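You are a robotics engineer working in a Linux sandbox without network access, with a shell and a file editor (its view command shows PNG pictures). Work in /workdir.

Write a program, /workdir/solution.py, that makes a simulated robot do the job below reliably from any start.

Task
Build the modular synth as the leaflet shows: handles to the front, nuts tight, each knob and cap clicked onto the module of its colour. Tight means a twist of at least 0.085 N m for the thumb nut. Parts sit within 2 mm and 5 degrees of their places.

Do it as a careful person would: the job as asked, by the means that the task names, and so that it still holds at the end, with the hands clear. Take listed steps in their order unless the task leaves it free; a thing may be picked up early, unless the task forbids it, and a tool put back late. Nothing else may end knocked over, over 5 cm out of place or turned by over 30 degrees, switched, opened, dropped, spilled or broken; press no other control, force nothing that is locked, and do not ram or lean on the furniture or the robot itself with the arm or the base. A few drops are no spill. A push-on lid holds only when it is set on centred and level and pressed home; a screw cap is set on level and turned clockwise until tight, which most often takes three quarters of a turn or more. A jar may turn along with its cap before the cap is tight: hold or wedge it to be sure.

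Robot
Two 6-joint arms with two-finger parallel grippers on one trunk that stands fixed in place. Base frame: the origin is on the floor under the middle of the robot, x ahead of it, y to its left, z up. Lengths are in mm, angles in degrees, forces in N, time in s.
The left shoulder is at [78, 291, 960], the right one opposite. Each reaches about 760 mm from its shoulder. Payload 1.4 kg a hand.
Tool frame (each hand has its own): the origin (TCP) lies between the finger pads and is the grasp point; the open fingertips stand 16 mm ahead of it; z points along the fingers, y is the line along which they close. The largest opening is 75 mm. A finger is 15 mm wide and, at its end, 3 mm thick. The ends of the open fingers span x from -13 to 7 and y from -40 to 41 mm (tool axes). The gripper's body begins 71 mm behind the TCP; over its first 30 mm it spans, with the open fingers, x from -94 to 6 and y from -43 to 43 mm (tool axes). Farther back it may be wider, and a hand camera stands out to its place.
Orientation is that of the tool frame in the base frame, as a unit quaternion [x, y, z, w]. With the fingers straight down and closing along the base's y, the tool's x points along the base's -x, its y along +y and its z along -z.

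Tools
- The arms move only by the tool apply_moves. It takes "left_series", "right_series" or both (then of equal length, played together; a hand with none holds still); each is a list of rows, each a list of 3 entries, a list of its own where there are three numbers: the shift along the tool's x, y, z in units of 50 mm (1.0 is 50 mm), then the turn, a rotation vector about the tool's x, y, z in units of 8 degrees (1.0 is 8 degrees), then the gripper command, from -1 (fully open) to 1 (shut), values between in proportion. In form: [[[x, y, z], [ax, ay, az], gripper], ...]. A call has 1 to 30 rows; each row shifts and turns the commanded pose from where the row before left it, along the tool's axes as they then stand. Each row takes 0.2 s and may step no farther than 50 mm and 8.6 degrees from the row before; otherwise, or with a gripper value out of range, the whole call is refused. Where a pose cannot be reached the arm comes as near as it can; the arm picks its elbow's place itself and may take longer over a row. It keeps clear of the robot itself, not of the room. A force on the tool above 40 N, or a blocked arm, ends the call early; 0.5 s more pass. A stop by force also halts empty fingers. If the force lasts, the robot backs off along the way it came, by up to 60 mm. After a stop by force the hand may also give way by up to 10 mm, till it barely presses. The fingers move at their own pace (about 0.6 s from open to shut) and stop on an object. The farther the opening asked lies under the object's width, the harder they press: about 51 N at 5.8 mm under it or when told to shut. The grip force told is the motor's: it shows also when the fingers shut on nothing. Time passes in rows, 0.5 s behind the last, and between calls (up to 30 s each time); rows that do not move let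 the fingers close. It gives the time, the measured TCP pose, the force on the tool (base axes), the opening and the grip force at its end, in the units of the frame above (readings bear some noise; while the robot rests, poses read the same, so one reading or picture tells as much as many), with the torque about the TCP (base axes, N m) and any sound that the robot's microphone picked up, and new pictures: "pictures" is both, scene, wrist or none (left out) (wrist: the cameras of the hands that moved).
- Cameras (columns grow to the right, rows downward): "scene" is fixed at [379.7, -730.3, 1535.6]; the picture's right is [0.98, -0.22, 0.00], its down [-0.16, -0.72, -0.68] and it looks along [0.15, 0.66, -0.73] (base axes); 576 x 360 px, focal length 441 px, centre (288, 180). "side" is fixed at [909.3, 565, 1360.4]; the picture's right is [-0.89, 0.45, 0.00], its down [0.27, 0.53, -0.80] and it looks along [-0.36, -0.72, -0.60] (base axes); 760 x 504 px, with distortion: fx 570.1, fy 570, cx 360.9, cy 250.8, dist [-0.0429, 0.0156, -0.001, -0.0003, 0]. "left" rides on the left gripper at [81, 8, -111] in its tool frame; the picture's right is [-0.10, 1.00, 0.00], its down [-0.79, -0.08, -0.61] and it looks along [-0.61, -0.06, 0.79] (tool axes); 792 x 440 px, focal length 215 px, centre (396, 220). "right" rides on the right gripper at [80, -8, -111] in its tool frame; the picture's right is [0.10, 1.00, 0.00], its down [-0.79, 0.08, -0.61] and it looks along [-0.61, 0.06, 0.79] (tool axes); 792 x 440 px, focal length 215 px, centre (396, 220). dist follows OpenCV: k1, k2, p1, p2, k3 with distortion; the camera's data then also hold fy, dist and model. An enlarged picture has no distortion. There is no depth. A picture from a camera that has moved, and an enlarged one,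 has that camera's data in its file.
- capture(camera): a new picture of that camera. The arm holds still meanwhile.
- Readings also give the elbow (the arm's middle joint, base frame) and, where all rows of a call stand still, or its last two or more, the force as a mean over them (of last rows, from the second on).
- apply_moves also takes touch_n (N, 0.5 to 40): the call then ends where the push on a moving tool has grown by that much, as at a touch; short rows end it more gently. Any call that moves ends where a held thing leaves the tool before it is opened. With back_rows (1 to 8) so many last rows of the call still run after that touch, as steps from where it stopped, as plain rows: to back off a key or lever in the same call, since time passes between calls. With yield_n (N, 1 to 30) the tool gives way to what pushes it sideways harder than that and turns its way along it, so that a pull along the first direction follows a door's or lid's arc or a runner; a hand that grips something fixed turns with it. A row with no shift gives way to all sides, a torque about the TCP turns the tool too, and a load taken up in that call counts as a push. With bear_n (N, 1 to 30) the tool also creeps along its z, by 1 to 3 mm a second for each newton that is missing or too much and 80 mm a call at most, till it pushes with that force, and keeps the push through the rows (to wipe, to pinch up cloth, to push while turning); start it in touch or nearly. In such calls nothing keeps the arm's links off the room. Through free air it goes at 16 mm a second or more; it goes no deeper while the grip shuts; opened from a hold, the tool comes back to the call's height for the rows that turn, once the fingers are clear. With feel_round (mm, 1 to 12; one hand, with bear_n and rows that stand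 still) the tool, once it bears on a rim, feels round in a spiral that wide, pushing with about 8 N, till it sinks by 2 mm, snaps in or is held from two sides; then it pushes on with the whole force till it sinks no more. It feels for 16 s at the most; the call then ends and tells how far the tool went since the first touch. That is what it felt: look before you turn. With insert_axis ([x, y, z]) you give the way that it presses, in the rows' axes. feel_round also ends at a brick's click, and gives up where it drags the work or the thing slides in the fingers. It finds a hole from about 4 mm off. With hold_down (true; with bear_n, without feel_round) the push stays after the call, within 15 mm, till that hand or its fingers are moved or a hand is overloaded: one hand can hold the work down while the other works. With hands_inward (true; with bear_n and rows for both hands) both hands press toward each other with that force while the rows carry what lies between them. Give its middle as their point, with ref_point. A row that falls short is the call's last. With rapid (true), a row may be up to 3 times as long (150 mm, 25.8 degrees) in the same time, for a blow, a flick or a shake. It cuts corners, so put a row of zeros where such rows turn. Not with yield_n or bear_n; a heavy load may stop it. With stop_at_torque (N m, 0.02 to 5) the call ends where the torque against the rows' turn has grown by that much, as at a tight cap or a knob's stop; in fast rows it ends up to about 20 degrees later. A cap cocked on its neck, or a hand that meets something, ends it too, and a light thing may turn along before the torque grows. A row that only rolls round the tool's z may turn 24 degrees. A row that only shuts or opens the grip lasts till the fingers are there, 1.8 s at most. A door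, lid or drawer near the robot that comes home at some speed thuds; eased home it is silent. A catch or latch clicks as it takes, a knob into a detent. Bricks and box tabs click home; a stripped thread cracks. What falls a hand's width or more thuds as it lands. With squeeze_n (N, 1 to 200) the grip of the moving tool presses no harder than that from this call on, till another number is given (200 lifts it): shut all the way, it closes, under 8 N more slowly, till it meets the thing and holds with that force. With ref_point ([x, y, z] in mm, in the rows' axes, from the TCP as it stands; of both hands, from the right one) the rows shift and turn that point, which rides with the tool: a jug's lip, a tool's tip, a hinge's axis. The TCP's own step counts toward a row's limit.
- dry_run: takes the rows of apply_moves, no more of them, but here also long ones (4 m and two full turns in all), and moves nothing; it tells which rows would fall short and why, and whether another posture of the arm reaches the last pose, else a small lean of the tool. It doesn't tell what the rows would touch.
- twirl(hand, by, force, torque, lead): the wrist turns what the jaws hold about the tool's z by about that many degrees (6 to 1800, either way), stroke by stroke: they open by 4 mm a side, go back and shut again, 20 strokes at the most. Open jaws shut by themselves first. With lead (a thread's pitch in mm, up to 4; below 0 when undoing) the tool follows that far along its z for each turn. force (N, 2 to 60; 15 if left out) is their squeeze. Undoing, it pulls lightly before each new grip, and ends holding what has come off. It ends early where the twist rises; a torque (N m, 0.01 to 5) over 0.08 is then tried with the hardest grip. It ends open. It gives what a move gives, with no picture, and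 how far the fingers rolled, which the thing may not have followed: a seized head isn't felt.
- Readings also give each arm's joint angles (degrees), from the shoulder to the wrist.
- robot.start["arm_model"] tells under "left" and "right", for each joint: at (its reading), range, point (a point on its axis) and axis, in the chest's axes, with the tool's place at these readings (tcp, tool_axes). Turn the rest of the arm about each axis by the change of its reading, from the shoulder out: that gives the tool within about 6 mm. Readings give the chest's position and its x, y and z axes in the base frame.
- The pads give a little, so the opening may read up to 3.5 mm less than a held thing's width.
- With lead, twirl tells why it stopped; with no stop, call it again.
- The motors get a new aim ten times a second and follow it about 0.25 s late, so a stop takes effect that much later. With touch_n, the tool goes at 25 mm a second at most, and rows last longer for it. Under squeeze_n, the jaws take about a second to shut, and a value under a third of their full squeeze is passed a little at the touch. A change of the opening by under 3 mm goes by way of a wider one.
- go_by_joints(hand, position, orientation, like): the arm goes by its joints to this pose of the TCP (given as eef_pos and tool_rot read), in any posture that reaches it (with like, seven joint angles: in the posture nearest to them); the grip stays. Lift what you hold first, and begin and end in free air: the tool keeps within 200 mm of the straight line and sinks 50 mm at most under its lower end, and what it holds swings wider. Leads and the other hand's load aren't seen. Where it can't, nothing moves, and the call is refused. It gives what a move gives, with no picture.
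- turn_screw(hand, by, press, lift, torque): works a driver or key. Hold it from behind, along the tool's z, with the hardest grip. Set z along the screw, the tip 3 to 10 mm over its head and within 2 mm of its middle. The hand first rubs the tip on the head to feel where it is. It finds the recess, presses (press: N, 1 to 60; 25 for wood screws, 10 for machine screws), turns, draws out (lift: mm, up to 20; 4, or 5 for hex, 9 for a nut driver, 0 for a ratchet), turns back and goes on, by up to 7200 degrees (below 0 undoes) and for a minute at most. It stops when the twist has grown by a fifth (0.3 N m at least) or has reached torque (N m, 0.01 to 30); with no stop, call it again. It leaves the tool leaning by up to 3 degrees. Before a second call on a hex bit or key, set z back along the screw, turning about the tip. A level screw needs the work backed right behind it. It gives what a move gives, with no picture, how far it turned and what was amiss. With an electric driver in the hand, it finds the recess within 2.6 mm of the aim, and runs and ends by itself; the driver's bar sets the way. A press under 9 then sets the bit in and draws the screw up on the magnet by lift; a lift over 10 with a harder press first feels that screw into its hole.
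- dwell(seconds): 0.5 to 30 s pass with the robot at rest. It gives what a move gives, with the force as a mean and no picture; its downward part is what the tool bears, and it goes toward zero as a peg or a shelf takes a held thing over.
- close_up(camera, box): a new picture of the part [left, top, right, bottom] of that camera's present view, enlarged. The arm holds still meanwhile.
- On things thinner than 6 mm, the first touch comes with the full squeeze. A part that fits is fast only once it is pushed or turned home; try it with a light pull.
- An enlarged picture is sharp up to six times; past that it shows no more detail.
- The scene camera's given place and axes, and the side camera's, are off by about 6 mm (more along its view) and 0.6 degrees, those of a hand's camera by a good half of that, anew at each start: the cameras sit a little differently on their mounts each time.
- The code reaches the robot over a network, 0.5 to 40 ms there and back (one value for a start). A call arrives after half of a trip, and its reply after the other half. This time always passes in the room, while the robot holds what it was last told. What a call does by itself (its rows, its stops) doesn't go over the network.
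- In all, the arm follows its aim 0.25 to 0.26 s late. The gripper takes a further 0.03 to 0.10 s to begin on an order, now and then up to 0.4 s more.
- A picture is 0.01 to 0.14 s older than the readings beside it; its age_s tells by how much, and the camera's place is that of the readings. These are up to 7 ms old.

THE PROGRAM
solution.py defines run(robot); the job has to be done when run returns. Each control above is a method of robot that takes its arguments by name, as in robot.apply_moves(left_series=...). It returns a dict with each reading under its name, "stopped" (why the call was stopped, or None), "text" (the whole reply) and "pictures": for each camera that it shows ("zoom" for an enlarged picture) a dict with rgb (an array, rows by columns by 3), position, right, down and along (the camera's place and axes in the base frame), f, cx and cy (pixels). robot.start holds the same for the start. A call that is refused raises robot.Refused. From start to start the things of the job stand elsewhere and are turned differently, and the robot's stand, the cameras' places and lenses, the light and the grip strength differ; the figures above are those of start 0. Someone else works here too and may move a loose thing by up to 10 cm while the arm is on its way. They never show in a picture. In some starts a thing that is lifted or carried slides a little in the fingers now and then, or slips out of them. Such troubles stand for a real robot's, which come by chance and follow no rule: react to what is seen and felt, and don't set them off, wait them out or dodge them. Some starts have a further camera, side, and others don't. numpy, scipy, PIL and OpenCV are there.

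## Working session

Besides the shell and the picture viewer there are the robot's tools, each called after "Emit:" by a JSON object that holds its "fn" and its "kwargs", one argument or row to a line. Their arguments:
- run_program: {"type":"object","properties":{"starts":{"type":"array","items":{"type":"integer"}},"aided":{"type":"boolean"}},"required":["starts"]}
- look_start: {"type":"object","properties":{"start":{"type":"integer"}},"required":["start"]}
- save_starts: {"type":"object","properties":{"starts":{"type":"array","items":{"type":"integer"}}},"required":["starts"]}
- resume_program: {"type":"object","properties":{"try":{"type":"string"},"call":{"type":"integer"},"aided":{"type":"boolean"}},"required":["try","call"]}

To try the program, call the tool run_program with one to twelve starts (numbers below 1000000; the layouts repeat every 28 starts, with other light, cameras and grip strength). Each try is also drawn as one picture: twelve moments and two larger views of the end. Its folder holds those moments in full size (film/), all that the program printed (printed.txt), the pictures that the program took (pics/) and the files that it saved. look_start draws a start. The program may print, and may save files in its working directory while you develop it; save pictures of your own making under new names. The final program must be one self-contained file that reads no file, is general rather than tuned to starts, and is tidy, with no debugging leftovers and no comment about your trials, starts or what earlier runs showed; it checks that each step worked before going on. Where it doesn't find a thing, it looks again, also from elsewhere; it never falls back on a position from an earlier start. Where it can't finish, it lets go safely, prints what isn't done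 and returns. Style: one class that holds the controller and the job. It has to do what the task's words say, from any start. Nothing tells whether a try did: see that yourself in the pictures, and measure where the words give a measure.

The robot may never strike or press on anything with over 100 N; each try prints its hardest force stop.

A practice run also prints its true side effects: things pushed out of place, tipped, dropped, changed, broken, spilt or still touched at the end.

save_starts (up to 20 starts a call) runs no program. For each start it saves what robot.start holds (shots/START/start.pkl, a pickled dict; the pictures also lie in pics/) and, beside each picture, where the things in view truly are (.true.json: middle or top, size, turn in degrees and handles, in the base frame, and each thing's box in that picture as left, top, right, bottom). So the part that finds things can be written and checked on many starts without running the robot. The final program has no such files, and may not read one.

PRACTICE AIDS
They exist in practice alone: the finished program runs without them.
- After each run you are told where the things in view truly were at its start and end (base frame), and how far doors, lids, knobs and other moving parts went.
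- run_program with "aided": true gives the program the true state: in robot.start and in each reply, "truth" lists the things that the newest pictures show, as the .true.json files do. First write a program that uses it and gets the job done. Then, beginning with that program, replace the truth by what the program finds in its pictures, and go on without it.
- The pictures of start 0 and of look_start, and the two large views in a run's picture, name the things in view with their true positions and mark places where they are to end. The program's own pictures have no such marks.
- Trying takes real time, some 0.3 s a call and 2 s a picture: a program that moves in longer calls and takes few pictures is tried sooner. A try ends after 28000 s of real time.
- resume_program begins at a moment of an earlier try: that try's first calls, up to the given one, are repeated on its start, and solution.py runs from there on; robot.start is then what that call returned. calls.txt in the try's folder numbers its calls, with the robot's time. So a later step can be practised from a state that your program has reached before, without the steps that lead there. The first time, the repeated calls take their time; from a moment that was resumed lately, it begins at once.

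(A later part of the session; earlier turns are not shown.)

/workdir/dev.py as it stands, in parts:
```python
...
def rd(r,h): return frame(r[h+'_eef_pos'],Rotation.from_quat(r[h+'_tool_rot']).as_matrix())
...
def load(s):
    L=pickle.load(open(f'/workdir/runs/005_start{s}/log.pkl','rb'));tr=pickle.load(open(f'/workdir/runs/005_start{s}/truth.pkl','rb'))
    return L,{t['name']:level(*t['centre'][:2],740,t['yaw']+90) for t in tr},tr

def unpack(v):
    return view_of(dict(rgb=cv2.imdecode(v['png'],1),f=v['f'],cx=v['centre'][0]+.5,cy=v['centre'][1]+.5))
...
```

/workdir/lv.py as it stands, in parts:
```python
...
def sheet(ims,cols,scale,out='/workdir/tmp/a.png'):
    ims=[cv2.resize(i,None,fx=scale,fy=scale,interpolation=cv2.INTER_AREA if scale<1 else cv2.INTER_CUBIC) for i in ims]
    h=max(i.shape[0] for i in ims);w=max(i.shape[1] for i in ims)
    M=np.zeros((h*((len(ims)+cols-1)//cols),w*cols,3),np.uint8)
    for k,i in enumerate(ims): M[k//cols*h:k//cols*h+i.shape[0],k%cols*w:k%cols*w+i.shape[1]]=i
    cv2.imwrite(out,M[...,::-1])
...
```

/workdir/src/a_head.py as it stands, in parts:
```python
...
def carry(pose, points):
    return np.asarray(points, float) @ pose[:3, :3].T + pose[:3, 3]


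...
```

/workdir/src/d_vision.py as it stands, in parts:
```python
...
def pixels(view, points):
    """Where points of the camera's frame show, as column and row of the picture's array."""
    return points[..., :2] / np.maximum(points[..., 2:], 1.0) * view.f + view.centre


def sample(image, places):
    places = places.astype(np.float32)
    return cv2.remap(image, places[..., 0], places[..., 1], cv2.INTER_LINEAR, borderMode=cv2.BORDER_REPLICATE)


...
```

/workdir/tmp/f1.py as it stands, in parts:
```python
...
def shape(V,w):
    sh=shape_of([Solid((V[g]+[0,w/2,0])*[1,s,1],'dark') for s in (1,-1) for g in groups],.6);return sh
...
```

```bash
cd /workdir && cat src/g_core.py
```

```text
PLAY = np.array([0.12, 0, 0, 0, 0.05, 0.03])
DEAD_BAND = np.array([0.07, 0.3, 0.27, 0.7, 0.5, 0.6]) + PLAY
TOUCH = 4.5
STIFFNESS = np.array([450, 480, 400, 15, 15, 10]) * np.pi / 180


def turning(points, axes, place):
    """The nudges at a place by one degree about each of the axes through the points, as columns."""
    return np.vstack([np.radians(np.cross(axes, place - points)).T, axes.T])


def both(axes):
    return np.kron(np.eye(2), axes)


def between(start, end, pace, turn_pace=7.0):
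    """Evenly spaced poses from just after start up to end."""
    step = gap(end, start)
    count = int(max(norm(step[:3]) / pace, norm(step[3:]) / turn_pace)) + 1
    return [nudged(start, step * (k + 1) / count) for k in range(count)]


class Setback(Exception):
    """A step has not worked; it may when it is tried anew."""


class SynthBuilder:
    def __init__(self, robot):
        self.robot, self.reading = robot, robot.start
        self.nodes, self.spread = [], np.zeros((0, 0))
        self.table = self.add("table", None, level(z=740), [0, 0, 30, 0, 0, 0])
        self.arms = [self.new_arm(hand) for hand in SIDE]
        self.things = []
        self.take(robot.start)

    # ------------------------------------------------------------ what is where
    # Arms, cameras and things form a tree of poses. One Kalman filter holds the doubt about them all.

    def add(self, name, parent, local, doubt, shape=None):
        node = Node(name=name, shape=shape, slot=slice(len(self.spread), len(self.spread) + 6))
        self.spread = np.pad(self.spread, (0, 6))
        self.nodes.append(node)
        self.attach(node, parent, local, doubt)
        return node

    def attach(self, node, parent, local, doubt):
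        node.parent, node.local = parent, local
        self.spread[node.slot] = self.spread[:, node.slot] = 0
        self.loosen(node, doubt)

    def loosen(self, node, doubt, axes=np.eye(3)):
        self.spread[node.slot, node.slot] += both(axes) * np.square(doubt) @ both(axes).T

    def new_arm(self, hand):
        picture = self.reading["pictures"][hand]
        camera = frame(picture["position"], Rotation.from_matrix(
            np.c_[picture["right"], picture["down"], picture["along"]]).as_matrix())
        arm = Node(hand=hand, side=SIDE[hand], lens=picture, opening=75.0, held=None)
        arm.foot = frame(self.reading["chest position"] + ARM_FOOT * [1, arm.side, 1])
        arm.aim = arm.angles = joints_of(inv(arm.foot) @ self.read_pose(arm))
        arm.base = self.add("base", None, arm.foot, [12, 12, 12, 0.5, 0.8, 0.5])
        arm.joints = self.add("joints", arm.base, np.eye(4), [0.6, 0.6, 0.6, 2.5, 2.5, 2])
        arm.joints.offsets, arm.joints.arm = np.zeros(6), arm
        arm.tool = self.add("tool", arm.joints, np.eye(4), WOBBLE)
        arm.camera = self.add("camera", arm.tool, inv(self.read_pose(arm)) @ camera, [3, 3, 4, 0.35, 0.35, 0.35])
        return arm

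    def read_pose(self, arm):
        return frame(self.reading[arm.hand + "_eef_pos"], Rotation.from_quat(self.reading[arm.hand + "_tool_rot"]).as_matrix())

    def where(self, node):
        local = links_of(node.arm.angles + node.offsets)[2] if node.name == "joints" else node.local
        return self.where(node.parent) @ local if node.parent else local

    def slopes(self, node, place):
        """How each unknown nudges a place that rides on the node."""
        slopes = np.zeros((6, len(self.spread)))
        while node:
            if node.name == "joints":
                base = self.where(node.parent)
                points, axes, _ = links_of(node.arm.angles + node.offsets)
                slopes[:, node.slot] = turning(carry(base, points), axes @ base[:3, :3].T, place)
            else:
                pose = self.where(node)
                slopes[:, node.slot] = np.c_[both(pose[:3, :3])[:, :3], turning(pose[:3, 3], pose[:3, :3].T, place)]
            node = node.parent
        return slopes

    def correct(self, steps):
        for node in self.nodes:
            step = steps[node.slot]
            if node.name == "joints":
                node.offsets = node.offsets + step
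            else:
                node.local = node.local @ frame(step[:3], rot(step[3:]))

    def expect(self, arm, thing):
        """The thing's pose in the camera's frame, how the unknowns change it, and its covariance."""
        camera, pose = self.where(arm.camera), self.where(thing)
        guess = inv(camera) @ pose
        slopes = both(camera[:3, :3].T) @ (self.slopes(thing, pose[:3, 3]) - self.slopes(arm.camera, pose[:3, 3]))
        sight = np.r_[0.0015 * guess[:3, 3], 0, 0, 0]
        return guess, slopes, slopes @ self.spread @ slopes.T + np.outer(sight, sight) + 0.06 ** 2 * np.eye(6)

    def believe(self, arm, thing, fit):
        _, slopes, spread = self.expect(arm, thing)
        gain = self.spread @ slopes.T @ inv(spread)
        left_over = None
        for _ in range(3):
            surprise = gap(fit.pose, inv(self.where(arm.camera)) @ self.where(thing))
            if left_over is None:
                left_over = surprise - slopes @ gain @ surprise
            self.correct(gain @ np.linalg.pinv(slopes @ gain, 0.02) @ (surprise - left_over))
        self.spread -= gain @ (spread - inv(fit.trust)) @ gain.T
        self.spread = (self.spread + self.spread.T) / 2

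    # ------------------------------------------------------------ looking

    def hand_shapes(self, arm):
        tool, half = self.where(arm.tool), self.width(arm) / 2
        return [(PALM_SHAPE, tool)] + [(FINGER_SHAPES[side], tool @ level(y=side * half)) for side in (1, -1)]

    def snap(self, arm, middle, zoom):
        size = np.array(arm.lens["rgb"].shape[1::-1])
        half = size / 2 / np.clip(zoom, 1.01, 6)
        middle = np.clip(middle, half, size - half)
        picture = self.robot.close_up(camera=arm.hand, box=np.r_[middle - half, middle + half].tolist())["pictures"]["zoom"]
        return view_of(picture)

    def view(self, arm, points, margin=6.0):
        """A close-up that frames the points as tightly as it can."""
        points = carry(inv(self.where(arm.camera)), points)
        points = (points[:, None] + margin * np.array([[1, 1, 0], [-1, -1, 0]])).reshape(-1, 3)
        size = np.array(arm.lens["rgb"].shape[1::-1])
        places = np.clip(pixels(Record(f=arm.lens["f"], centre=(arm.lens["cx"], arm.lens["cy"])), points), 0, size)
        return self.snap(arm, (places.min(0) + places.max(0)) / 2, (size / (np.ptp(places, axis=0) + 1)).min())

    def views_of(self, arm, thing, pose, margin):
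        """A close-up of the whole thing at a pose in the camera's frame, and of its halves if that is coarse."""
        lens = Record(rgb=arm.lens["rgb"], f=arm.lens["f"], centre=(arm.lens["cx"], arm.lens["cy"]), blockers=[])
        points = outline(lens, thing.shape, pose, self.blockers(arm, thing)).points
        if len(points) < 8:
            points = thing.shape.points
        pose = self.where(arm.camera) @ pose
        views = [self.view(arm, carry(pose, points), margin)]
        if views[0].f < 2.5 * lens.f and margin < 12:
            length = points[:, np.ptp(points, axis=0).argmax()]
            half = length > (length.min() + length.max()) / 2
            views += [self.view(arm, carry(pose, part), 3) for part in (points[half], points[~half])]
        return views

    def blockers(self, arm, thing):
        back = inv(self.where(arm.camera))
        shapes = [(shape, back @ pose, 0.8) for shape, pose in self.hand_shapes(arm)] if thing.name != "fingers" else []
        place = self.where(thing)[:3, 3]
        return shapes + [(other.shape, back @ self.where(other), -0.3) for other in self.things
                         if other is not thing and norm(self.where(other)[:3, 3] - place) < 60 + other.shape.size + thing.shape.size]

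    def match(self, arm, thing, views=None):
        """Fits the thing's outline to pictures, near where it is expected."""
        guess, _, spread = self.expect(arm, thing)
        reach = 2 + 3 * np.sqrt(np.diag(spread)[:2].max())
        turn = 0 if thing.shape.size < 10 else np.sqrt(guess[:3, 2] @ spread[3:, 3:] @ guess[:3, 2])
        stride = 200 / max(thing.shape.size, 20)
        yaws = stride * np.arange(-round(2 * turn / stride), round(2 * turn / stride) + 1)
        blockers = self.blockers(arm, thing)
        shown = views or self.views_of(arm, thing, guess, reach + 1)
        fit = locate(shown, thing.shape, guess, inv(spread), reach, yaws, blockers)
        if reach > 11 and not views and fit.share > 0.3:
            shown = self.views_of(arm, thing, fit.pose, 6)
            fit = refine(shown, thing.shape, fit.pose, guess, inv(spread), blockers, (8, 5, 3, 1.5, 1))
        step = gap(fit.pose, guess)
        fit.surprise, fit.views = np.sqrt(step @ inv(spread) @ step), shown
        return fit

    def measure(self, arm, thing, views=None):
        fit = self.match(arm, thing, views)
        found = fit.share > 0.6 and fit.seen > 12 and fit.surprise < 7
        if found:
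            self.believe(arm, thing, fit)
        return found

    def find_fingers(self, arm):
        half = self.width(arm) / 2
        arm.tool.shape = shape_of([solid for side in (1, -1) for solid in moved(finger_solids(side), level(y=side * half))], 0.6)
        arm.tool.name = "fingers"
        return self.measure(arm, arm.tool, [self.view(arm, carry(self.where(arm.tool), [[0, 0, -5]]))])

    # ------------------------------------------------------------ moving

    def take(self, reply):
        self.reading = reply
        for arm in self.arms:
            angles = joints_of(inv(arm.foot) @ self.read_pose(arm))
            angles = np.clip(arm.angles, angles - PLAY, angles + PLAY)
            kept = 0.85 * np.exp(-norm(angles - arm.angles) / 40)
            arm.angles, arm.tool.local = angles, nudged(np.eye(4), kept * gap(arm.tool.local, np.eye(4)))
            self.spread[arm.tool.slot] *= kept
            self.spread[:, arm.tool.slot] *= kept
            self.loosen(arm.tool, WOBBLE * np.sqrt(1 - kept ** 2))

    def width(self, arm):
        return self.reading[arm.hand + "_grip_width"]

    def push(self, arm):
        return self.reading[arm.hand + "_contact_force"][2]

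    def angles_for(self, arm, poses):
        return joints_of(inv(self.where(arm.base)) @ poses) - arm.joints.offsets

    def slack(self, arm, poses):
        """By how many degrees the tightest joint is inside its range; below zero is out of reach."""
        angles = self.angles_for(arm, poses)
        return np.minimum(angles - LOWEST_JOINTS, HIGHEST_JOINTS - angles).min(-1)

    def send(self, aims, rest=0, **options):
        """Plays rows that lead the motors' aims, given as joint angles, of one arm or both."""
        count = max(map(len, aims.values())) + rest
        aims = {arm: [arm.aim, *path] for arm, path in aims.items()}
        aims = {arm: path + path[-1:] * (count + 1 - len(path)) for arm, path in aims.items()}
        for first in range(0, count, 30):
            series = {}
            for arm, path in aims.items():
                part = path[first:first + 31]
                poses = [links_of(angles)[2] for angles in part]
                steps = [inv(a) @ b for a, b in zip(poses, poses[1:])]
                series[arm.hand + "_series"] = [[(step[:3, 3] / 50).tolist(), (turn_of(step) / 8).tolist(), 1 - arm.opening / 37.5]
                                                for step in steps]
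                arm.aim = part[-1]
            self.take(self.robot.apply_moves(**series, **options))
            if self.reading["stopped"]:
                for arm in aims:
                    arm.aim = arm.angles
                return self.reading["stopped"]
        return None

    def move(self, routes, pace=35.0, rest=0, lead=1.0, **options):
        """Takes tools through free air along routes; each joint's aim leads it by its dead band."""
        aims = {}
        for arm, route in routes.items():
            stops = [self.where(arm.tool), *route]
            path = self.angles_for(arm, np.array([pose for a, b in zip(stops, stops[1:]) for pose in between(a, b, pace, 6)]))
            ahead = np.clip(arm.aim - arm.angles, -DEAD_BAND, DEAD_BAND)
            aims[arm] = []
            for angles, step in zip(path, np.diff([arm.angles, *path], axis=0)):
                ahead = ahead + lead * np.minimum(abs(step) / (0.6 * DEAD_BAND), 1) * (np.sign(step) * DEAD_BAND - ahead)
                aims[arm].append(angles + ahead)
        stopped = self.send(aims, rest, **options)
        for arm in routes:
            if not stopped and self.push(arm) < TOUCH:
                likely = np.clip(arm.aim, arm.angles - DEAD_BAND, arm.angles + DEAD_BAND)
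                arm.aim = arm.aim + 0.4 * np.clip(likely - arm.aim, -1, 1)
        return stopped

    def settle(self, arm, goal, within=0.6, tries=8):
        for n in range(tries):
            if norm(gap(goal, self.where(arm.tool))[:3] * [1, 1, 0.6]) < within:
                return n
            self.move({arm: [goal]}, pace=6, lead=0.7)
        return -1

    def jaws(self, arms, opening, **options):
        for arm in arms:
            arm.opening = opening
        self.send({arm: [] for arm in arms}, rest=1, **options)
```

```bash
cd /workdir && cat src/debug.py src/x_aid.py src/x_man.py dev.py lv.py
```

```text
# ================= DEV ONLY
import pickle, traceback, time, os
np.set_printoptions(precision=2,suppress=True,linewidth=220)
_OUT=open('o.txt','w'); _LOG=[]; _B=[None]
def say(*a):
    print(f"{_B[0].reading['clock']:.0f}" if _B[0] else '',*a,file=_OUT); _OUT.flush()
def p6(T): return np.r_[T[:3,3],turn_of(T)]
def _pack(v):
    if not hasattr(v,'png'): v.png=cv2.imencode('.png',v.rgb)[1]
    return dict(png=v.png,f=v.f,centre=v.centre)
_match=SynthBuilder.match
def _m(self,arm,thing,*a,**k):
    _B[0]=self
    guess,_,S=self.expect(arm,thing)
    fit=_match(self,arm,thing,*a,**k);views=fit.views
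    cam=self.where(arm.camera)
    say(f'  #{len(_LOG)}',arm.hand,thing.name,f'share {fit.share:.2f} seen {fit.seen:.0f} sur {fit.surprise:.1f}','d',gap(cam@fit.pose,cam@guess).round(1))
    marks=[([i for i,v in enumerate(views) if v is m[0]][0],pixels(m[0],carry(fit.pose,m[1].points)),m[3]) for m in fit.marks]
    _LOG.append(dict(t=self.reading['clock'],hand=arm.hand,name=thing.name,views=[_pack(v) for v in views],marks=marks,pose=fit.pose,guess=guess,S=S,cam=cam,tool=self.where(arm.tool),width=self.width(arm),share=fit.share,held=arm.held is thing,angles=arm.angles,aim=arm.aim,
        others=[(o.name,self.where(o)) for o in self.things if o is not thing]))
    return fit
SynthBuilder.match=_m
_take=SynthBuilder.take;_KEYS=set()
def _t(self,reply):
    _B[0]=self;_take(self,reply)
    if reply.get('stopped'): say('STOPPED',reply['stopped'])
    extra=[l for l in str(reply.get('text','')).split('\n') if l and not l.startswith(('left_','right_','clock','chest','left joints','right joints','truth'))]
    new=set(reply)-_KEYS;_KEYS.update(reply)
    if new and reply is not self.robot.start: say('KEYS',{k:reply[k] for k in new})
    if extra and reply is not self.robot.start: say('TEXT',' | '.join(extra)[:400])
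SynthBuilder.take=_t
_send=SynthBuilder.send;_CALLS=[];_TAG=['']
def _s(self,aims,*a,**k):
    r=_send(self,aims,*a,**k)
    for arm in aims:
        h=arm.hand;R=self.reading
        _CALLS.append(dict(t=R['clock'],tag=_TAG[0],hand=h,aim=arm.aim.copy(),q=arm.angles.copy(),w=np.r_[R[h+'_contact_force'],R[h+'_torque']],width=R[h+'_grip_width'],stopped=r,tool=self.where(arm.tool)))
    return r
SynthBuilder.send=_s
def state(b,arm,tag=''):
    r=b.reading;h=arm.hand
    say(tag,h,'tcp',b.where(arm.tool)[:3,3],'F',r[h+'_contact_force'],'T',r[h+'_torque'],'w',r[h+'_grip_width'],r[h+'_gripper_force'],'e',arm.aim-arm.angles)
def pic(b,arm,points,tag,margin=10):
    v=b.view(arm,points,margin);say(f'  #{len(_LOG)} pic',tag)
    _LOG.append(dict(hand=arm.hand,name=tag,views=[_pack(v)],marks=[],share=0))
def checkpoint(b,name):
    r=b.robot;b.robot=None;pickle.dump((b.nodes,b.spread,b.__dict__),open(name+'.ck','wb'));b.robot=r;say('CHECKPOINT',name,b.reading['clock'])
def run(robot):
    try:
        if 'left' not in robot.start.get('pictures',{}):
            z=[[[0,0,0],[0,0,0],-1]];robot.start=robot.apply_moves(left_series=z,right_series=z,pictures='both')
        b=SynthBuilder(robot)
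        experiment(b) if 'experiment' in globals() else b.build()
    except Exception:
        say(traceback.format_exc()); print(traceback.format_exc()[-600:])
    finally:
        pickle.dump(_LOG,open('log.pkl','wb'));pickle.dump(_CALLS,open('calls.pkl','wb'))
NAMES={'synth case':'case','power board':'board','oscillator module':'red module','filter module':'blue module','envelope module':'yellow module','mixer module':'white module','thumb nut':'nut','knob':'any knob'}
def solids_for(n):
    w=n.split()
    return globals()[w[-1]+'_solids'](*w[:-1])
def aided_start(b):
    b.attach(b.table,None,level(z=740),[0]*6)
    for t in b.robot.start['truth']:
        n=NAMES[t['name']]
        b.things.append(b.add(n,b.table,level(*t['centre'][:2],t['foot_top_z'][0]-740,t['yaw']+90 if t['size'][0]>30 else 0),[.5,.5,.5*(t['foot_top_z'][0]>741),0,0,.4],shape_of(solids_for(n),1.2 if t['size'][0]>30 else .5)))
    b.case=b.things[0]
    b.move({a:[tool_at([330,190*a.side,970],-20*a.side,15)] for a in b.arms},rest=1)
    for w in (40,14,70):
        b.jaws(b.arms,w)
        for a in b.arms: b.find_fingers(a)
    for a in b.arms:
        b.measure(a,b.case);b.measure(a,b.case);b.measure(a,b.things[1])
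def named(b,n): return [t for t in b.things if t.name==n]
def radial(arm,p): return np.degrees(np.arctan2(p[1]-300*arm.side,p[0]-60))
def least_lean(b,arm,p,heading,lo=5):
    for lean in range(lo,50,2):
        if b.slack(arm,tool_at(p,heading,lean))>5: return lean
def truth(b,arm,near):
    b.send({arm:[]},rest=1,pictures='wrist')
    for t in b.reading.get('truth',[]):
        if norm(np.array(t['centre'][:2])-near[:2])<12: say('TRUTH',{k:v for k,v in t.items() if k!='box'})
def nearest(b,n,p): return min(named(b,n),key=lambda t:norm(t.local[:2,3]-p))
PAD=np.array([1,0,8.])
def grip_at(p,heading,lean): return tool_at(p,heading,lean)@frame(-PAD)
def up(T,z): return level(z=z)@T
def travel(b,arm,G,height=880):
    A=b.where(arm.tool)
    b.move({arm:[up(A,max(0,height-A[2,3])),up(G,max(0,height-G[2,3])),up(G,8),G]},rest=1)
def pick(b,arm,t,grip,width,**k):
    arm.opening=width+20
    travel(b,arm,up(b.where(t)@grip,45));b.measure(arm,t)
    b.move({arm:[up(b.where(t)@grip,25),up(b.where(t)@grip,6)]},pace=8);b.measure(arm,t)
    say('settle',b.settle(arm,up(b.where(t)@grip,5),1.0));b.move({arm:[b.where(t)@grip]},pace=2);state(b,arm,'pre')
    b.jaws([arm],0,**k);state(b,arm,'shut')
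    b.attach(t,arm.tool,inv(b.where(arm.tool))@b.where(t),[.5,2,.5,1,1,2]);arm.held=t
    b.measure(arm,t)
    b.move({arm:[up(b.where(arm.tool),20)]},pace=8)
    b.loosen(t,[.5,.5,.5,1,2,1]);b.measure(arm,t);say('in hand',gap(inv(t.local),grip))
def align(b,arm,t,host,seat,z):
    goal=lambda z:up(b.where(host)@seat,z)@inv(t.local)
    travel(b,arm,goal(z+22),865);b.loosen(host,[1,1,0,0,0,1]);b.measure(arm,host)
    b.loosen(t,[.3,.3,.3,.5,1,.5]);b.measure(arm,t)
    b.move({arm:[goal(z+15),goal(z)]},pace=6);b.measure(arm,host)
    say('settle',b.settle(arm,goal(z),.7));off(b,arm,t,host,seat)
    return goal
def off(b,arm,t,host,seat,tag=''):
    r=b.reading;h=arm.hand;g=gap(inv(b.where(host)@seat)@b.where(t),np.eye(4))
    say('off',tag,g.round(1),'F',r[h+'_contact_force'],'Tz',r[h+'_torque'][2],'w',r[h+'_grip_width'])
    return g
def wrench(arm,F,T=(0,0,0)):
    J=jacobian(arm.angles)*np.array([.18/np.pi]*3+[1]*3)[:,None]
    return J.T@np.r_[F,T]/STIFFNESS
def slow(b,arm,G,pace=2,**k):
    b.move({arm:[G]},pace=pace,**k)
def release(b,arm,t,host,seat,w):
    b.send({arm:[arm.angles]})
    b.jaws([arm],w+6);arm.held=None
    b.attach(t,host,seat,[.7,.7,2,1,1,.5])
    b.move({arm:[up(b.where(arm.tool),20)]},pace=4);arm.opening=60
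    b.move({arm:[up(b.where(arm.tool),20)]},pace=8,rest=2)
    b.loosen(host,[.5,.5,0,0,0,.5]);b.measure(arm,host);b.measure(arm,t);off(b,arm,t,host,seat,'released')
def bear(b,arm,F,n=3,**k):
    ax=(-UP@b.where(arm.tool)[:3,:3]).tolist()
    b.send({arm:[]},rest=n,bear_n=F,insert_axis=ax,**k);arm.aim=arm.angles
def descend(b,arm,t,host,seat,goal,zs):
    for z in zs:
        slow(b,arm,goal(z));g=off(b,arm,t,host,seat,z)
        if b.push(arm)>7: break
    return g[2]
def press(b,arm,t,host,seat,Fs):
    q=arm.angles.copy();z0=links_of(q)[2][2,3]
    for F in Fs:
        a=joints_of(up(links_of(q)[2],links_of(arm.angles)[2][2,3]-z0))+wrench(arm,[0,0,-F])
        b.send({arm:list(np.linspace(arm.aim,a,5)[1:])},rest=2);off(b,arm,t,host,seat,f'press{F}');truth(b,arm,b.where(t)[:3,3])
import pickle,sys,glob
sys.path.insert(0,'/workdir')
from lv import sheet,label,getlog
for f in sorted(glob.glob('/workdir/src/[a-w]_*.py')): exec(compile(open(f).read(),f,'exec'))
np.set_printoptions(precision=2,suppress=True,linewidth=200)
def mkview(p,blockers=()):
    return Record(rgb=p['rgb'],smooth=cv2.GaussianBlur(p['rgb'].astype(np.float32),(0,0),0.7),f=p['f'],centre=np.array([p['cx'],p['cy']])-0.5,blockers=list(blockers),
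       read=frame(p['position'],Rotation.from_matrix(np.array([p['right'],p['down'],p['along']]).T).as_matrix()))
def draw(view,fit,im=None,k=1):
    if im is None: im=cv2.resize(view.rgb,None,fx=k,fy=k,interpolation=cv2.INTER_CUBIC)
    for v,line,off,hit in fit.marks:
        if v is not view: continue
        P=(pixels(view,carry(fit.pose,line.points))+.5)*k-.5
        for p,h in zip(P,hit): cv2.circle(im,tuple(int(round(a*16)) for a in p),12,(0,255,0) if h else (255,0,255),-1,cv2.LINE_AA,4)
    return im
def bundle(items,prior,raw=False):
    """items: (shape, fit); solves per-solid bounds. prior(i)->sigma(6)"""
    S=max((s.solids for s,_ in items),key=len);n=len(S)*6
    H=np.diag(1/np.concatenate([np.broadcast_to(prior(i),6) for i in range(len(S))]).astype(float)**2);g=np.zeros(n)
    for i,s in enumerate(S):
        for a in range(3):
            if np.ptp(s.corners[:,a])<0.1:
                v=np.zeros(n);v[i*6+2*a]=1;v[i*6+2*a+1]=-1;H+=1e6*np.outer(v,v)
    for shape,fit in items:
        Js=[];rs=[];Ps=[]
        for view,line,off,hit in fit.marks:
            gone,sl=misses(view,line,fit.pose);r=off-gone
            w=np.sqrt(line.weights*hit)
            d=sl[:,:3]@fit.pose[:3,:3];J=np.zeros((len(r),n))
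            for i,s in enumerate(shape.solids):
                m=line.owner==i;lo=s.corners.min(0);hi=s.corners.max(0);u=(line.points[m]-lo)/(hi-lo)
                J[m,i*6:i*6+6:2]=d[m]*(1-u);J[m,i*6+1:i*6+6:2]=d[m]*u
            Js.append(J*w[:,None]);rs.append(r*w);Ps.append(sl*w[:,None])
        J=np.vstack(Js);r=np.concatenate(rs);P=np.vstack(Ps)
        hold=getattr(fit,'hold',1e-4*np.eye(6));A=inv(P.T@P+hold);JP=J.T@P
        H+=J.T@J-JP@A@JP.T;g+=J.T@r-JP@A@(P.T@r+hold@gap(getattr(fit,'guess',fit.pose),fit.pose))
    if raw: return H,g
    return np.linalg.solve(H,g).reshape(-1,6),np.sqrt(np.diag(inv(H))).reshape(-1,6)
def adjust(S,d):
    out=[]
    for s,e in zip(S,d):
        lo=s.corners.min(0);hi=s.corners.max(0);u=(s.corners-lo)/(hi-lo)
        out.append(s._replace(corners=s.corners+e[0::2]*(1-u)+e[1::2]*u))
    return out
def loose(fit,w):
    marks=[]
    for view,line,_,_ in fit.marks:
        off,sc=edge_candidates(view.smooth,line,int(2*w)+1);gone,_=misses(view,line,fit.pose)
        v=sc**2*np.exp(-.5*((off-gone[:,None])/w)**2);b=np.arange(len(gone)),v.argmax(1)
        marks.append((view,line,off[b],v[b]))
    return Record(pose=fit.pose,marks=marks)
def report(S,sd):
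    for i,s in enumerate(S):
        if s.paint: print(i,s.paint,'hole' if s.hole else '',np.c_[s.corners.min(0),s.corners.max(0)].ravel(),'sd',sd[i].round(1))
FING=shape_of([Solid(np.array([(x,y,z) for x,yy,z in ((4,3,17),(-4,3,17),(7,8,0),(-14,8,0),(7,36,-71),(-94,43,-71),(7,43,-100),(-94,43,-100)) for y in (-yy,yy)],float)),box(-80,-5,-36,36,-250,-100)])
def rd(r,h): return frame(r[h+'_eef_pos'],Rotation.from_quat(r[h+'_tool_rot']).as_matrix())
STARTS=(0,2,5,7,8,9)
def load(s):
    L=pickle.load(open(f'/workdir/runs/005_start{s}/log.pkl','rb'));tr=pickle.load(open(f'/workdir/runs/005_start{s}/truth.pkl','rb'))
    return L,{t['name']:level(*t['centre'][:2],740,t['yaw']+90) for t in tr},tr

def unpack(v):
    return view_of(dict(rgb=cv2.imdecode(v['png'],1),f=v['f'],cx=v['centre'][0]+.5,cy=v['centre'][1]+.5))
def blockers_of(e):
    T=inv(e['cam'])@e['tool']
    return [(PALM_SHAPE,T,.8)]+[(FINGER_SHAPES[s],T@level(y=s*e['width']/2),.8) for s in (1,-1)]

def bounds(S): return np.concatenate([np.c_[s.corners.min(0),s.corners.max(0)].ravel() for s in S])
def pstep(make,P,items,sig=.5):
    H,g=bundle(items,lambda i:1e3,True);b0=bounds(make(**P))
    M=np.array([(bounds(make(**{**P,k:P[k]+.01}))-b0)/.01 for k in P]).T
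    A=M.T@H@M+np.eye(len(P))/sig**2;x=np.linalg.solve(A,M.T@g)
    return {k:round(float(P[k]+d),2) for k,d in zip(P,x)}
import json
def truth_of(s):
    seen={}
    for f in glob.glob(f'/workdir/shots/{s}/**/*.true.json',recursive=True):
        for t in json.load(open(f))['things']: seen[(t['name'],tuple(t['centre']))]=t
    return list(seen.values())
import sys,pickle,cv2,numpy as np,glob
def sheet(ims,cols,scale,out='/workdir/tmp/a.png'):
    ims=[cv2.resize(i,None,fx=scale,fy=scale,interpolation=cv2.INTER_AREA if scale<1 else cv2.INTER_CUBIC) for i in ims]
    h=max(i.shape[0] for i in ims);w=max(i.shape[1] for i in ims)
    M=np.zeros((h*((len(ims)+cols-1)//cols),w*cols,3),np.uint8)
    for k,i in enumerate(ims): M[k//cols*h:k//cols*h+i.shape[0],k%cols*w:k%cols*w+i.shape[1]]=i
    cv2.imwrite(out,M[...,::-1])
def label(im,t,s=0.8):
    im=np.ascontiguousarray(im).copy();cv2.putText(im,t,(5,25),0,s,(0,0,0),5);cv2.putText(im,t,(5,25),0,s,(255,255,0),2);return im
def getlog(d): return pickle.load(open(glob.glob(f'/workdir/runs/{d}*')[0]+'/log.pkl','rb'))
if __name__=='__main__':
    # lv.py run cols scale idx[.view][r] ...
    L=getlog(sys.argv[1]);ims=[]
    for a in sys.argv[4:] or map(str,range(len(L))):
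        raw=a.endswith('r');a=a.rstrip('r').split('.');e=L[int(a[0])]
        for k,v in enumerate(e['views']):
            if len(a)>1 and int(a[1])!=k: continue
            im=cv2.imdecode(v['png'],1)
            for j,P,hit in e['marks']:
                if j==k and not raw:
                    for p,h in zip(P,hit): cv2.circle(im,tuple(int(round(c*16)) for c in p),14,(0,255,0) if h else (255,0,255),-1,cv2.LINE_AA,4)
            ims.append(label(im,f"{a[0]}.{k} {e['hand']} {e['name']} {e['share']:.2f}"))
    sheet(ims,int(sys.argv[2]),float(sys.argv[3]))
```

```bash
cd /workdir && cat tmp/x2.py tmp/x5.py tmp/x6.py tmp/x8.py tmp/v2.py; ls runs shots; ls shots/0 shots/0/pics
```

```text
def experiment(b):
    aided_start(b);L,R=b.arms;case=b.case
    b.move({R:[tool_at([230,-360,1000],0,15)]})
    for G in (tool_at([400,60,900],-60,10),tool_at([420,100,900],30,30)): b.move({L:[G]},rest=1);b.measure(L,case)
    t=named(b,'board')[0];pick(b,L,t,grip_at([0,0,15],0,12),22)
    seat=level(z=10.8);goal=align(b,L,t,case,seat,15)
    if descend(b,L,t,case,seat,goal,(12,9,6,3,0,-3))>2.5: bear(b,L,8,feel_round=4);off(b,L,t,case,seat,'felt')
    release(b,L,t,case,seat,21)
    t=red=named(b,'red module')[0];pick(b,L,t,grip_at([-47,0,PANEL_TOP+13],0,13),14)
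    seat=level(0,76.5,RAIL_TOP-25);goal=align(b,L,t,case,seat,15)
    if descend(b,L,t,case,seat,goal,(12,9,6,3,0,-3))>2.5: bear(b,L,8,feel_round=4);off(b,L,t,case,seat,'felt')
    release(b,L,t,case,seat,14)
    t=named(b,'any knob')[4];b.attach(t,b.table,level(*t.local[:2,3]),[1,1,0,0,0,0]);pick(b,L,t,grip_at([0,0,11],0,13),19)
    seat=level(26,0,PANEL_TOP+2,-20);goal=align(b,L,t,red,seat,15)
    descend(b,L,t,red,seat,goal,(12,9,6,3,0,-3))
    bear(b,L,8,feel_round=3);off(b,L,t,red,seat,'felt')
    for F in (12,18,25): bear(b,L,F,8);off(b,L,t,red,seat,f'bear{F}')
    release(b,L,t,red,seat,19)
    t=named(b,'nut')[1];b.attach(t,b.table,level(*t.local[:2,3]),[1,1,0,0,0,0]);pick(b,L,t,grip_at([0,0,11],0,18),14)
    seat=level(61.25,76.5,RAIL_TOP+1.6,25);goal=align(b,L,t,case,seat,13)
    descend(b,L,t,case,seat,goal,(10,8,6,4,2,0))
    pic(b,L,[b.where(t)[:3,3]],'on')
    bear(b,L,6,feel_round=3);z=off(b,L,t,case,seat,'felt')[2]
    pic(b,L,[b.where(t)[:3,3]],'felt')
    N=b.where(t)
    for n in range(8):
        b.move({L:[N@level(yaw=-6*k)@inv(t.local) for k in range(1,16)]},rest=3);off(b,L,t,case,seat,f'turn{n}')
        b.jaws([L],24)
        b.move({L:[N@level(yaw=-6*k)@inv(t.local) for k in range(14,-1,-1)]})
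        pic(b,L,[b.where(t)[:3,3]],f'turned{n}')
        b.jaws([L],0)
    release(b,L,t,case,seat,14)
def experiment(b):
    L,R=b.arms;b.move({L:[up(b.where(L.tool),60)]})
    aided_start(b);case=b.case;red=named(b,'red module')[0]
    b.move({R:[tool_at([230,-360,1000],0,15)]})
    for G in (tool_at([400,60,900],-60,10),tool_at([420,100,900],30,30)): b.move({L:[G]},rest=1);b.measure(L,case)
    t=nearest(b,'nut',(545,112));L.opening=26
    G=lambda h,z=0:up(b.where(t),z)@grip_at([0,0,11],h,25)
    travel(b,L,G(30,30));b.measure(L,case);b.measure(L,t);b.move({L:[G(30,15),G(30)]},pace=5)
    mount=inv(frame(b.robot.start['left_eef_pos'],Rotation.from_quat(b.robot.start['left_tool_rot']).as_matrix()))@np.r_[L.lens['position'],1]
    for n,sq in enumerate([12]*20+[12,16,20,25,32,40,60]):
        b.jaws([L],0,squeeze_n=sq);m=17 if n<20 else 4
        b.move({L:[G(30-5.9*k) for k in range(1,m+1)]},rest=4);r=b.reading
        say(f'turn{n}',sq,r['left_contact_force'],r['left_torque'],r['left_grip_width'],r['left_gripper_force'],L.angles[2].round(),(L.aim-L.angles)[5].round(2))
        b.jaws([L],24)
        b.move({L:[G(30-5.9*k) for k in range(m-1,-1,-1)]})
        if n<6: say('creep',np.array(b.robot.close_up(camera='left',box=[0,0,100,50])['pictures']['zoom']['position'])-(b.read_pose(L)@mount)[:3])
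        b.loosen(t,[1,1,.5,0,0,0]);b.measure(L,t);truth(b,L,t.local[:3,3])
    b.move({L:[G(30,40)]},pace=8)
def experiment(b):
    aided_start(b);L,R=b.arms;case=b.case
    b.move({R:[tool_at([230,-360,1000],0,15)]})
    for G in (tool_at([400,60,900],-60,10),tool_at([420,100,900],30,30)): b.move({L:[G]},rest=1);b.measure(L,case)
    host=named(b,'yellow module')[0]
    t=nearest(b,'any knob',(403,214));pick(b,L,t,grip_at([0,0,11],0,11),19)
    seat=level(26,0,PANEL_TOP+2,180);goal=align(b,L,t,host,seat,15)
    descend(b,L,t,host,seat,goal,(12,9,6,3,0))
    press(b,L,t,host,seat,(6,10,15,20,26,32));b.measure(L,t)
    b.send({L:[L.angles]})
    for z in (2,4): slow(b,L,goal(z));off(b,L,t,host,seat,'pull')
    release(b,L,t,host,seat,19)
    b.move({L:[tool_at([230,360,1000],0,15)]})
    for G in (tool_at([400,-60,900],60,10),tool_at([420,-100,900],-30,30)): b.move({R:[G]},rest=1);b.measure(R,case)
    host=named(b,'white module')[0]
    t=b.add('cap',b.table,level(343,-214,0,-3),[5,5,0,0,0,6],shape_of(cap_solids(),.5));b.things.append(t)
    pick(b,R,t,grip_at([0,0,10],0,11),13)
    seat=level(24,11,PANEL_TOP+2);goal=align(b,R,t,host,seat,13)
    descend(b,R,t,host,seat,goal,(10,8,6,3,0))
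    press(b,R,t,host,seat,(6,10,15,20,26,32));b.measure(R,t)
    b.send({R:[R.angles]})
    for z in (2,4): slow(b,R,goal(z));off(b,R,t,host,seat,'pull')
    release(b,R,t,host,seat,13)
STATIONS=((320,210,990,0,15),(400,220,950,-60,5),(400,330,950,25,25))
def experiment(b):
    L,R=b.arms;D=[]
    b.move({a:[tool_at([330,200*a.side,970],0,15)] for a in b.arms},rest=1)
    for w in (70,40,14):
        b.jaws(b.arms,w)
        for a in b.arms: b.find_fingers(a)
    b.jaws(b.arms,2)
    for x,y,z,h,l in STATIONS:
        b.move({a:[tool_at([x,y*a.side,z],h*a.side,l)] for a in b.arms},rest=1)
        T={a.hand:[_pack(b.snap(a,np.array(m),3)) for m in product((146,396,646),(73,205))] for a in b.arms}
        D.append(dict(tiles=T,reading={k:v for k,v in b.reading.items() if k!='pictures'},cams={a.hand:a.camera.local for a in b.arms}))
    pickle.dump((dict(b.robot.start),D),open('survey.pkl','wb'))
    if abs(b.robot.start['left_eef_pos'][0]-341.2)<1:
      for y,l in product((300,100),(12,25,40)):
        for x in (400,350,320,290,260,230):
            G=tool_at([x,y,757],0,l);s=inv(b.read_pose(L))@G
            r=b.robot.dry_run(left_series=[[(s[:3,3]/50).tolist(),(turn_of(s)/8).tolist(),1]])
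            say(x,y,l,b.slack(L,G).round(),r['text'][:150].replace('\n','|'))
exec(open('dev.py').read())
def ortho(v,z=740,x=(220,820),y=(-560,560),s=.7):
    X,Y=np.meshgrid(np.arange(x[1],x[0],-1/s),np.arange(y[1],y[0],-1/s),indexing='ij')
    P=carry(inv(v.read),np.stack([X,Y,0*X+z],-1));p=pixels(v,P)
    ok=(p>1).all(-1)&(p<np.array(v.rgb.shape[1::-1])-2).all(-1)
    return sample(v.rgb,p),ok
ims=[]
for s in (2,9):
  L,T,tr=load(s)
  for i0 in (24,31):
    im,ok=ortho(mkview(L[i0]))
    for k in range(1,7):
        a,ok=ortho(mkview(L[i0+k]));im[ok]=a[ok]
    ims.append(im)
sheet(ims,2,1)
runs:
001_start0
003_start0
004_start2
005_start0
005_start2
005_start5
005_start7
005_start8
005_start9
006_start0
007_start0
007_start2
007_start5
008_start0
009_start2
010_start2
011_start2
012_start2
013_start2
014_start2
015_start2
016_start2
017_start2
018_start1
018_start11
018_start12
018_start31
018_start4
018_start6

shots:
0
1
10
11
12
13
2
3
4
5
6
7
8
9
shots/0:
pics
start.pkl

shots/0/pics:
000_left.json
000_left.png
000_left.true.json
000_right.json
000_right.png
000_right.true.json
000_scene.json
000_scene.png
000_scene.true.json
000_side.json
000_side.png
000_side.true.json
```

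View /workdir/start0/pics/000_scene.png

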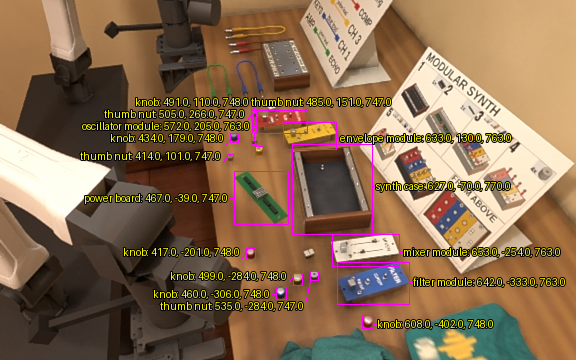

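View /workdir/start0/pics/000_side.png

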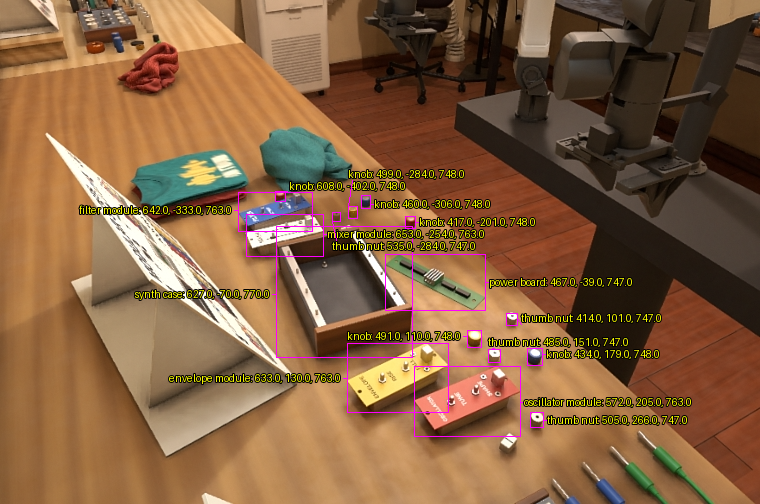

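```bash
cd /workdir && cat > tmp/v3.py <<'EOF'
exec(open('dev.py').read())
def survey(s):
    st,D=pickle.load(open(f'runs/018_start{s}/survey.pkl','rb'));out=[]
    for d in D:
        for h in ('left','right'):
            out.append(Record(hand=h,cam=rd(d['reading'],h)@d['cams'][h],tiles=[unpack(v) for v in d['tiles'][h]],reading=d['reading']))
    return st,out
def ortho(cam,v,z=740,x=(220,860),y=(-600,600),s=.6):
    X,Y=np.meshgrid(np.arange(x[1],x[0],-1/s),np.arange(y[1],y[0],-1/s),indexing='ij')
    P=carry(inv(cam),np.stack([X,Y,0*X+z],-1));p=pixels(v,P)
    ok=(p>1).all(-1)&(p<np.array(v.rgb.shape[1::-1])-2).all(-1)
    return sample(v.rgb,p),ok
if __name__=='__main__':
  st,S=survey(int(sys.argv[1]));ims=[]
  for sh in S:
    im=None
    for v in sh.tiles:
        a,ok=ortho(sh.cam,v)
        if im is None: im=0*a
        im[ok]=a[ok]
    ims.append(im)
  sheet(ims,2,1)
EOF
python tmp/v3.py 11
```

```text
(no output)
```

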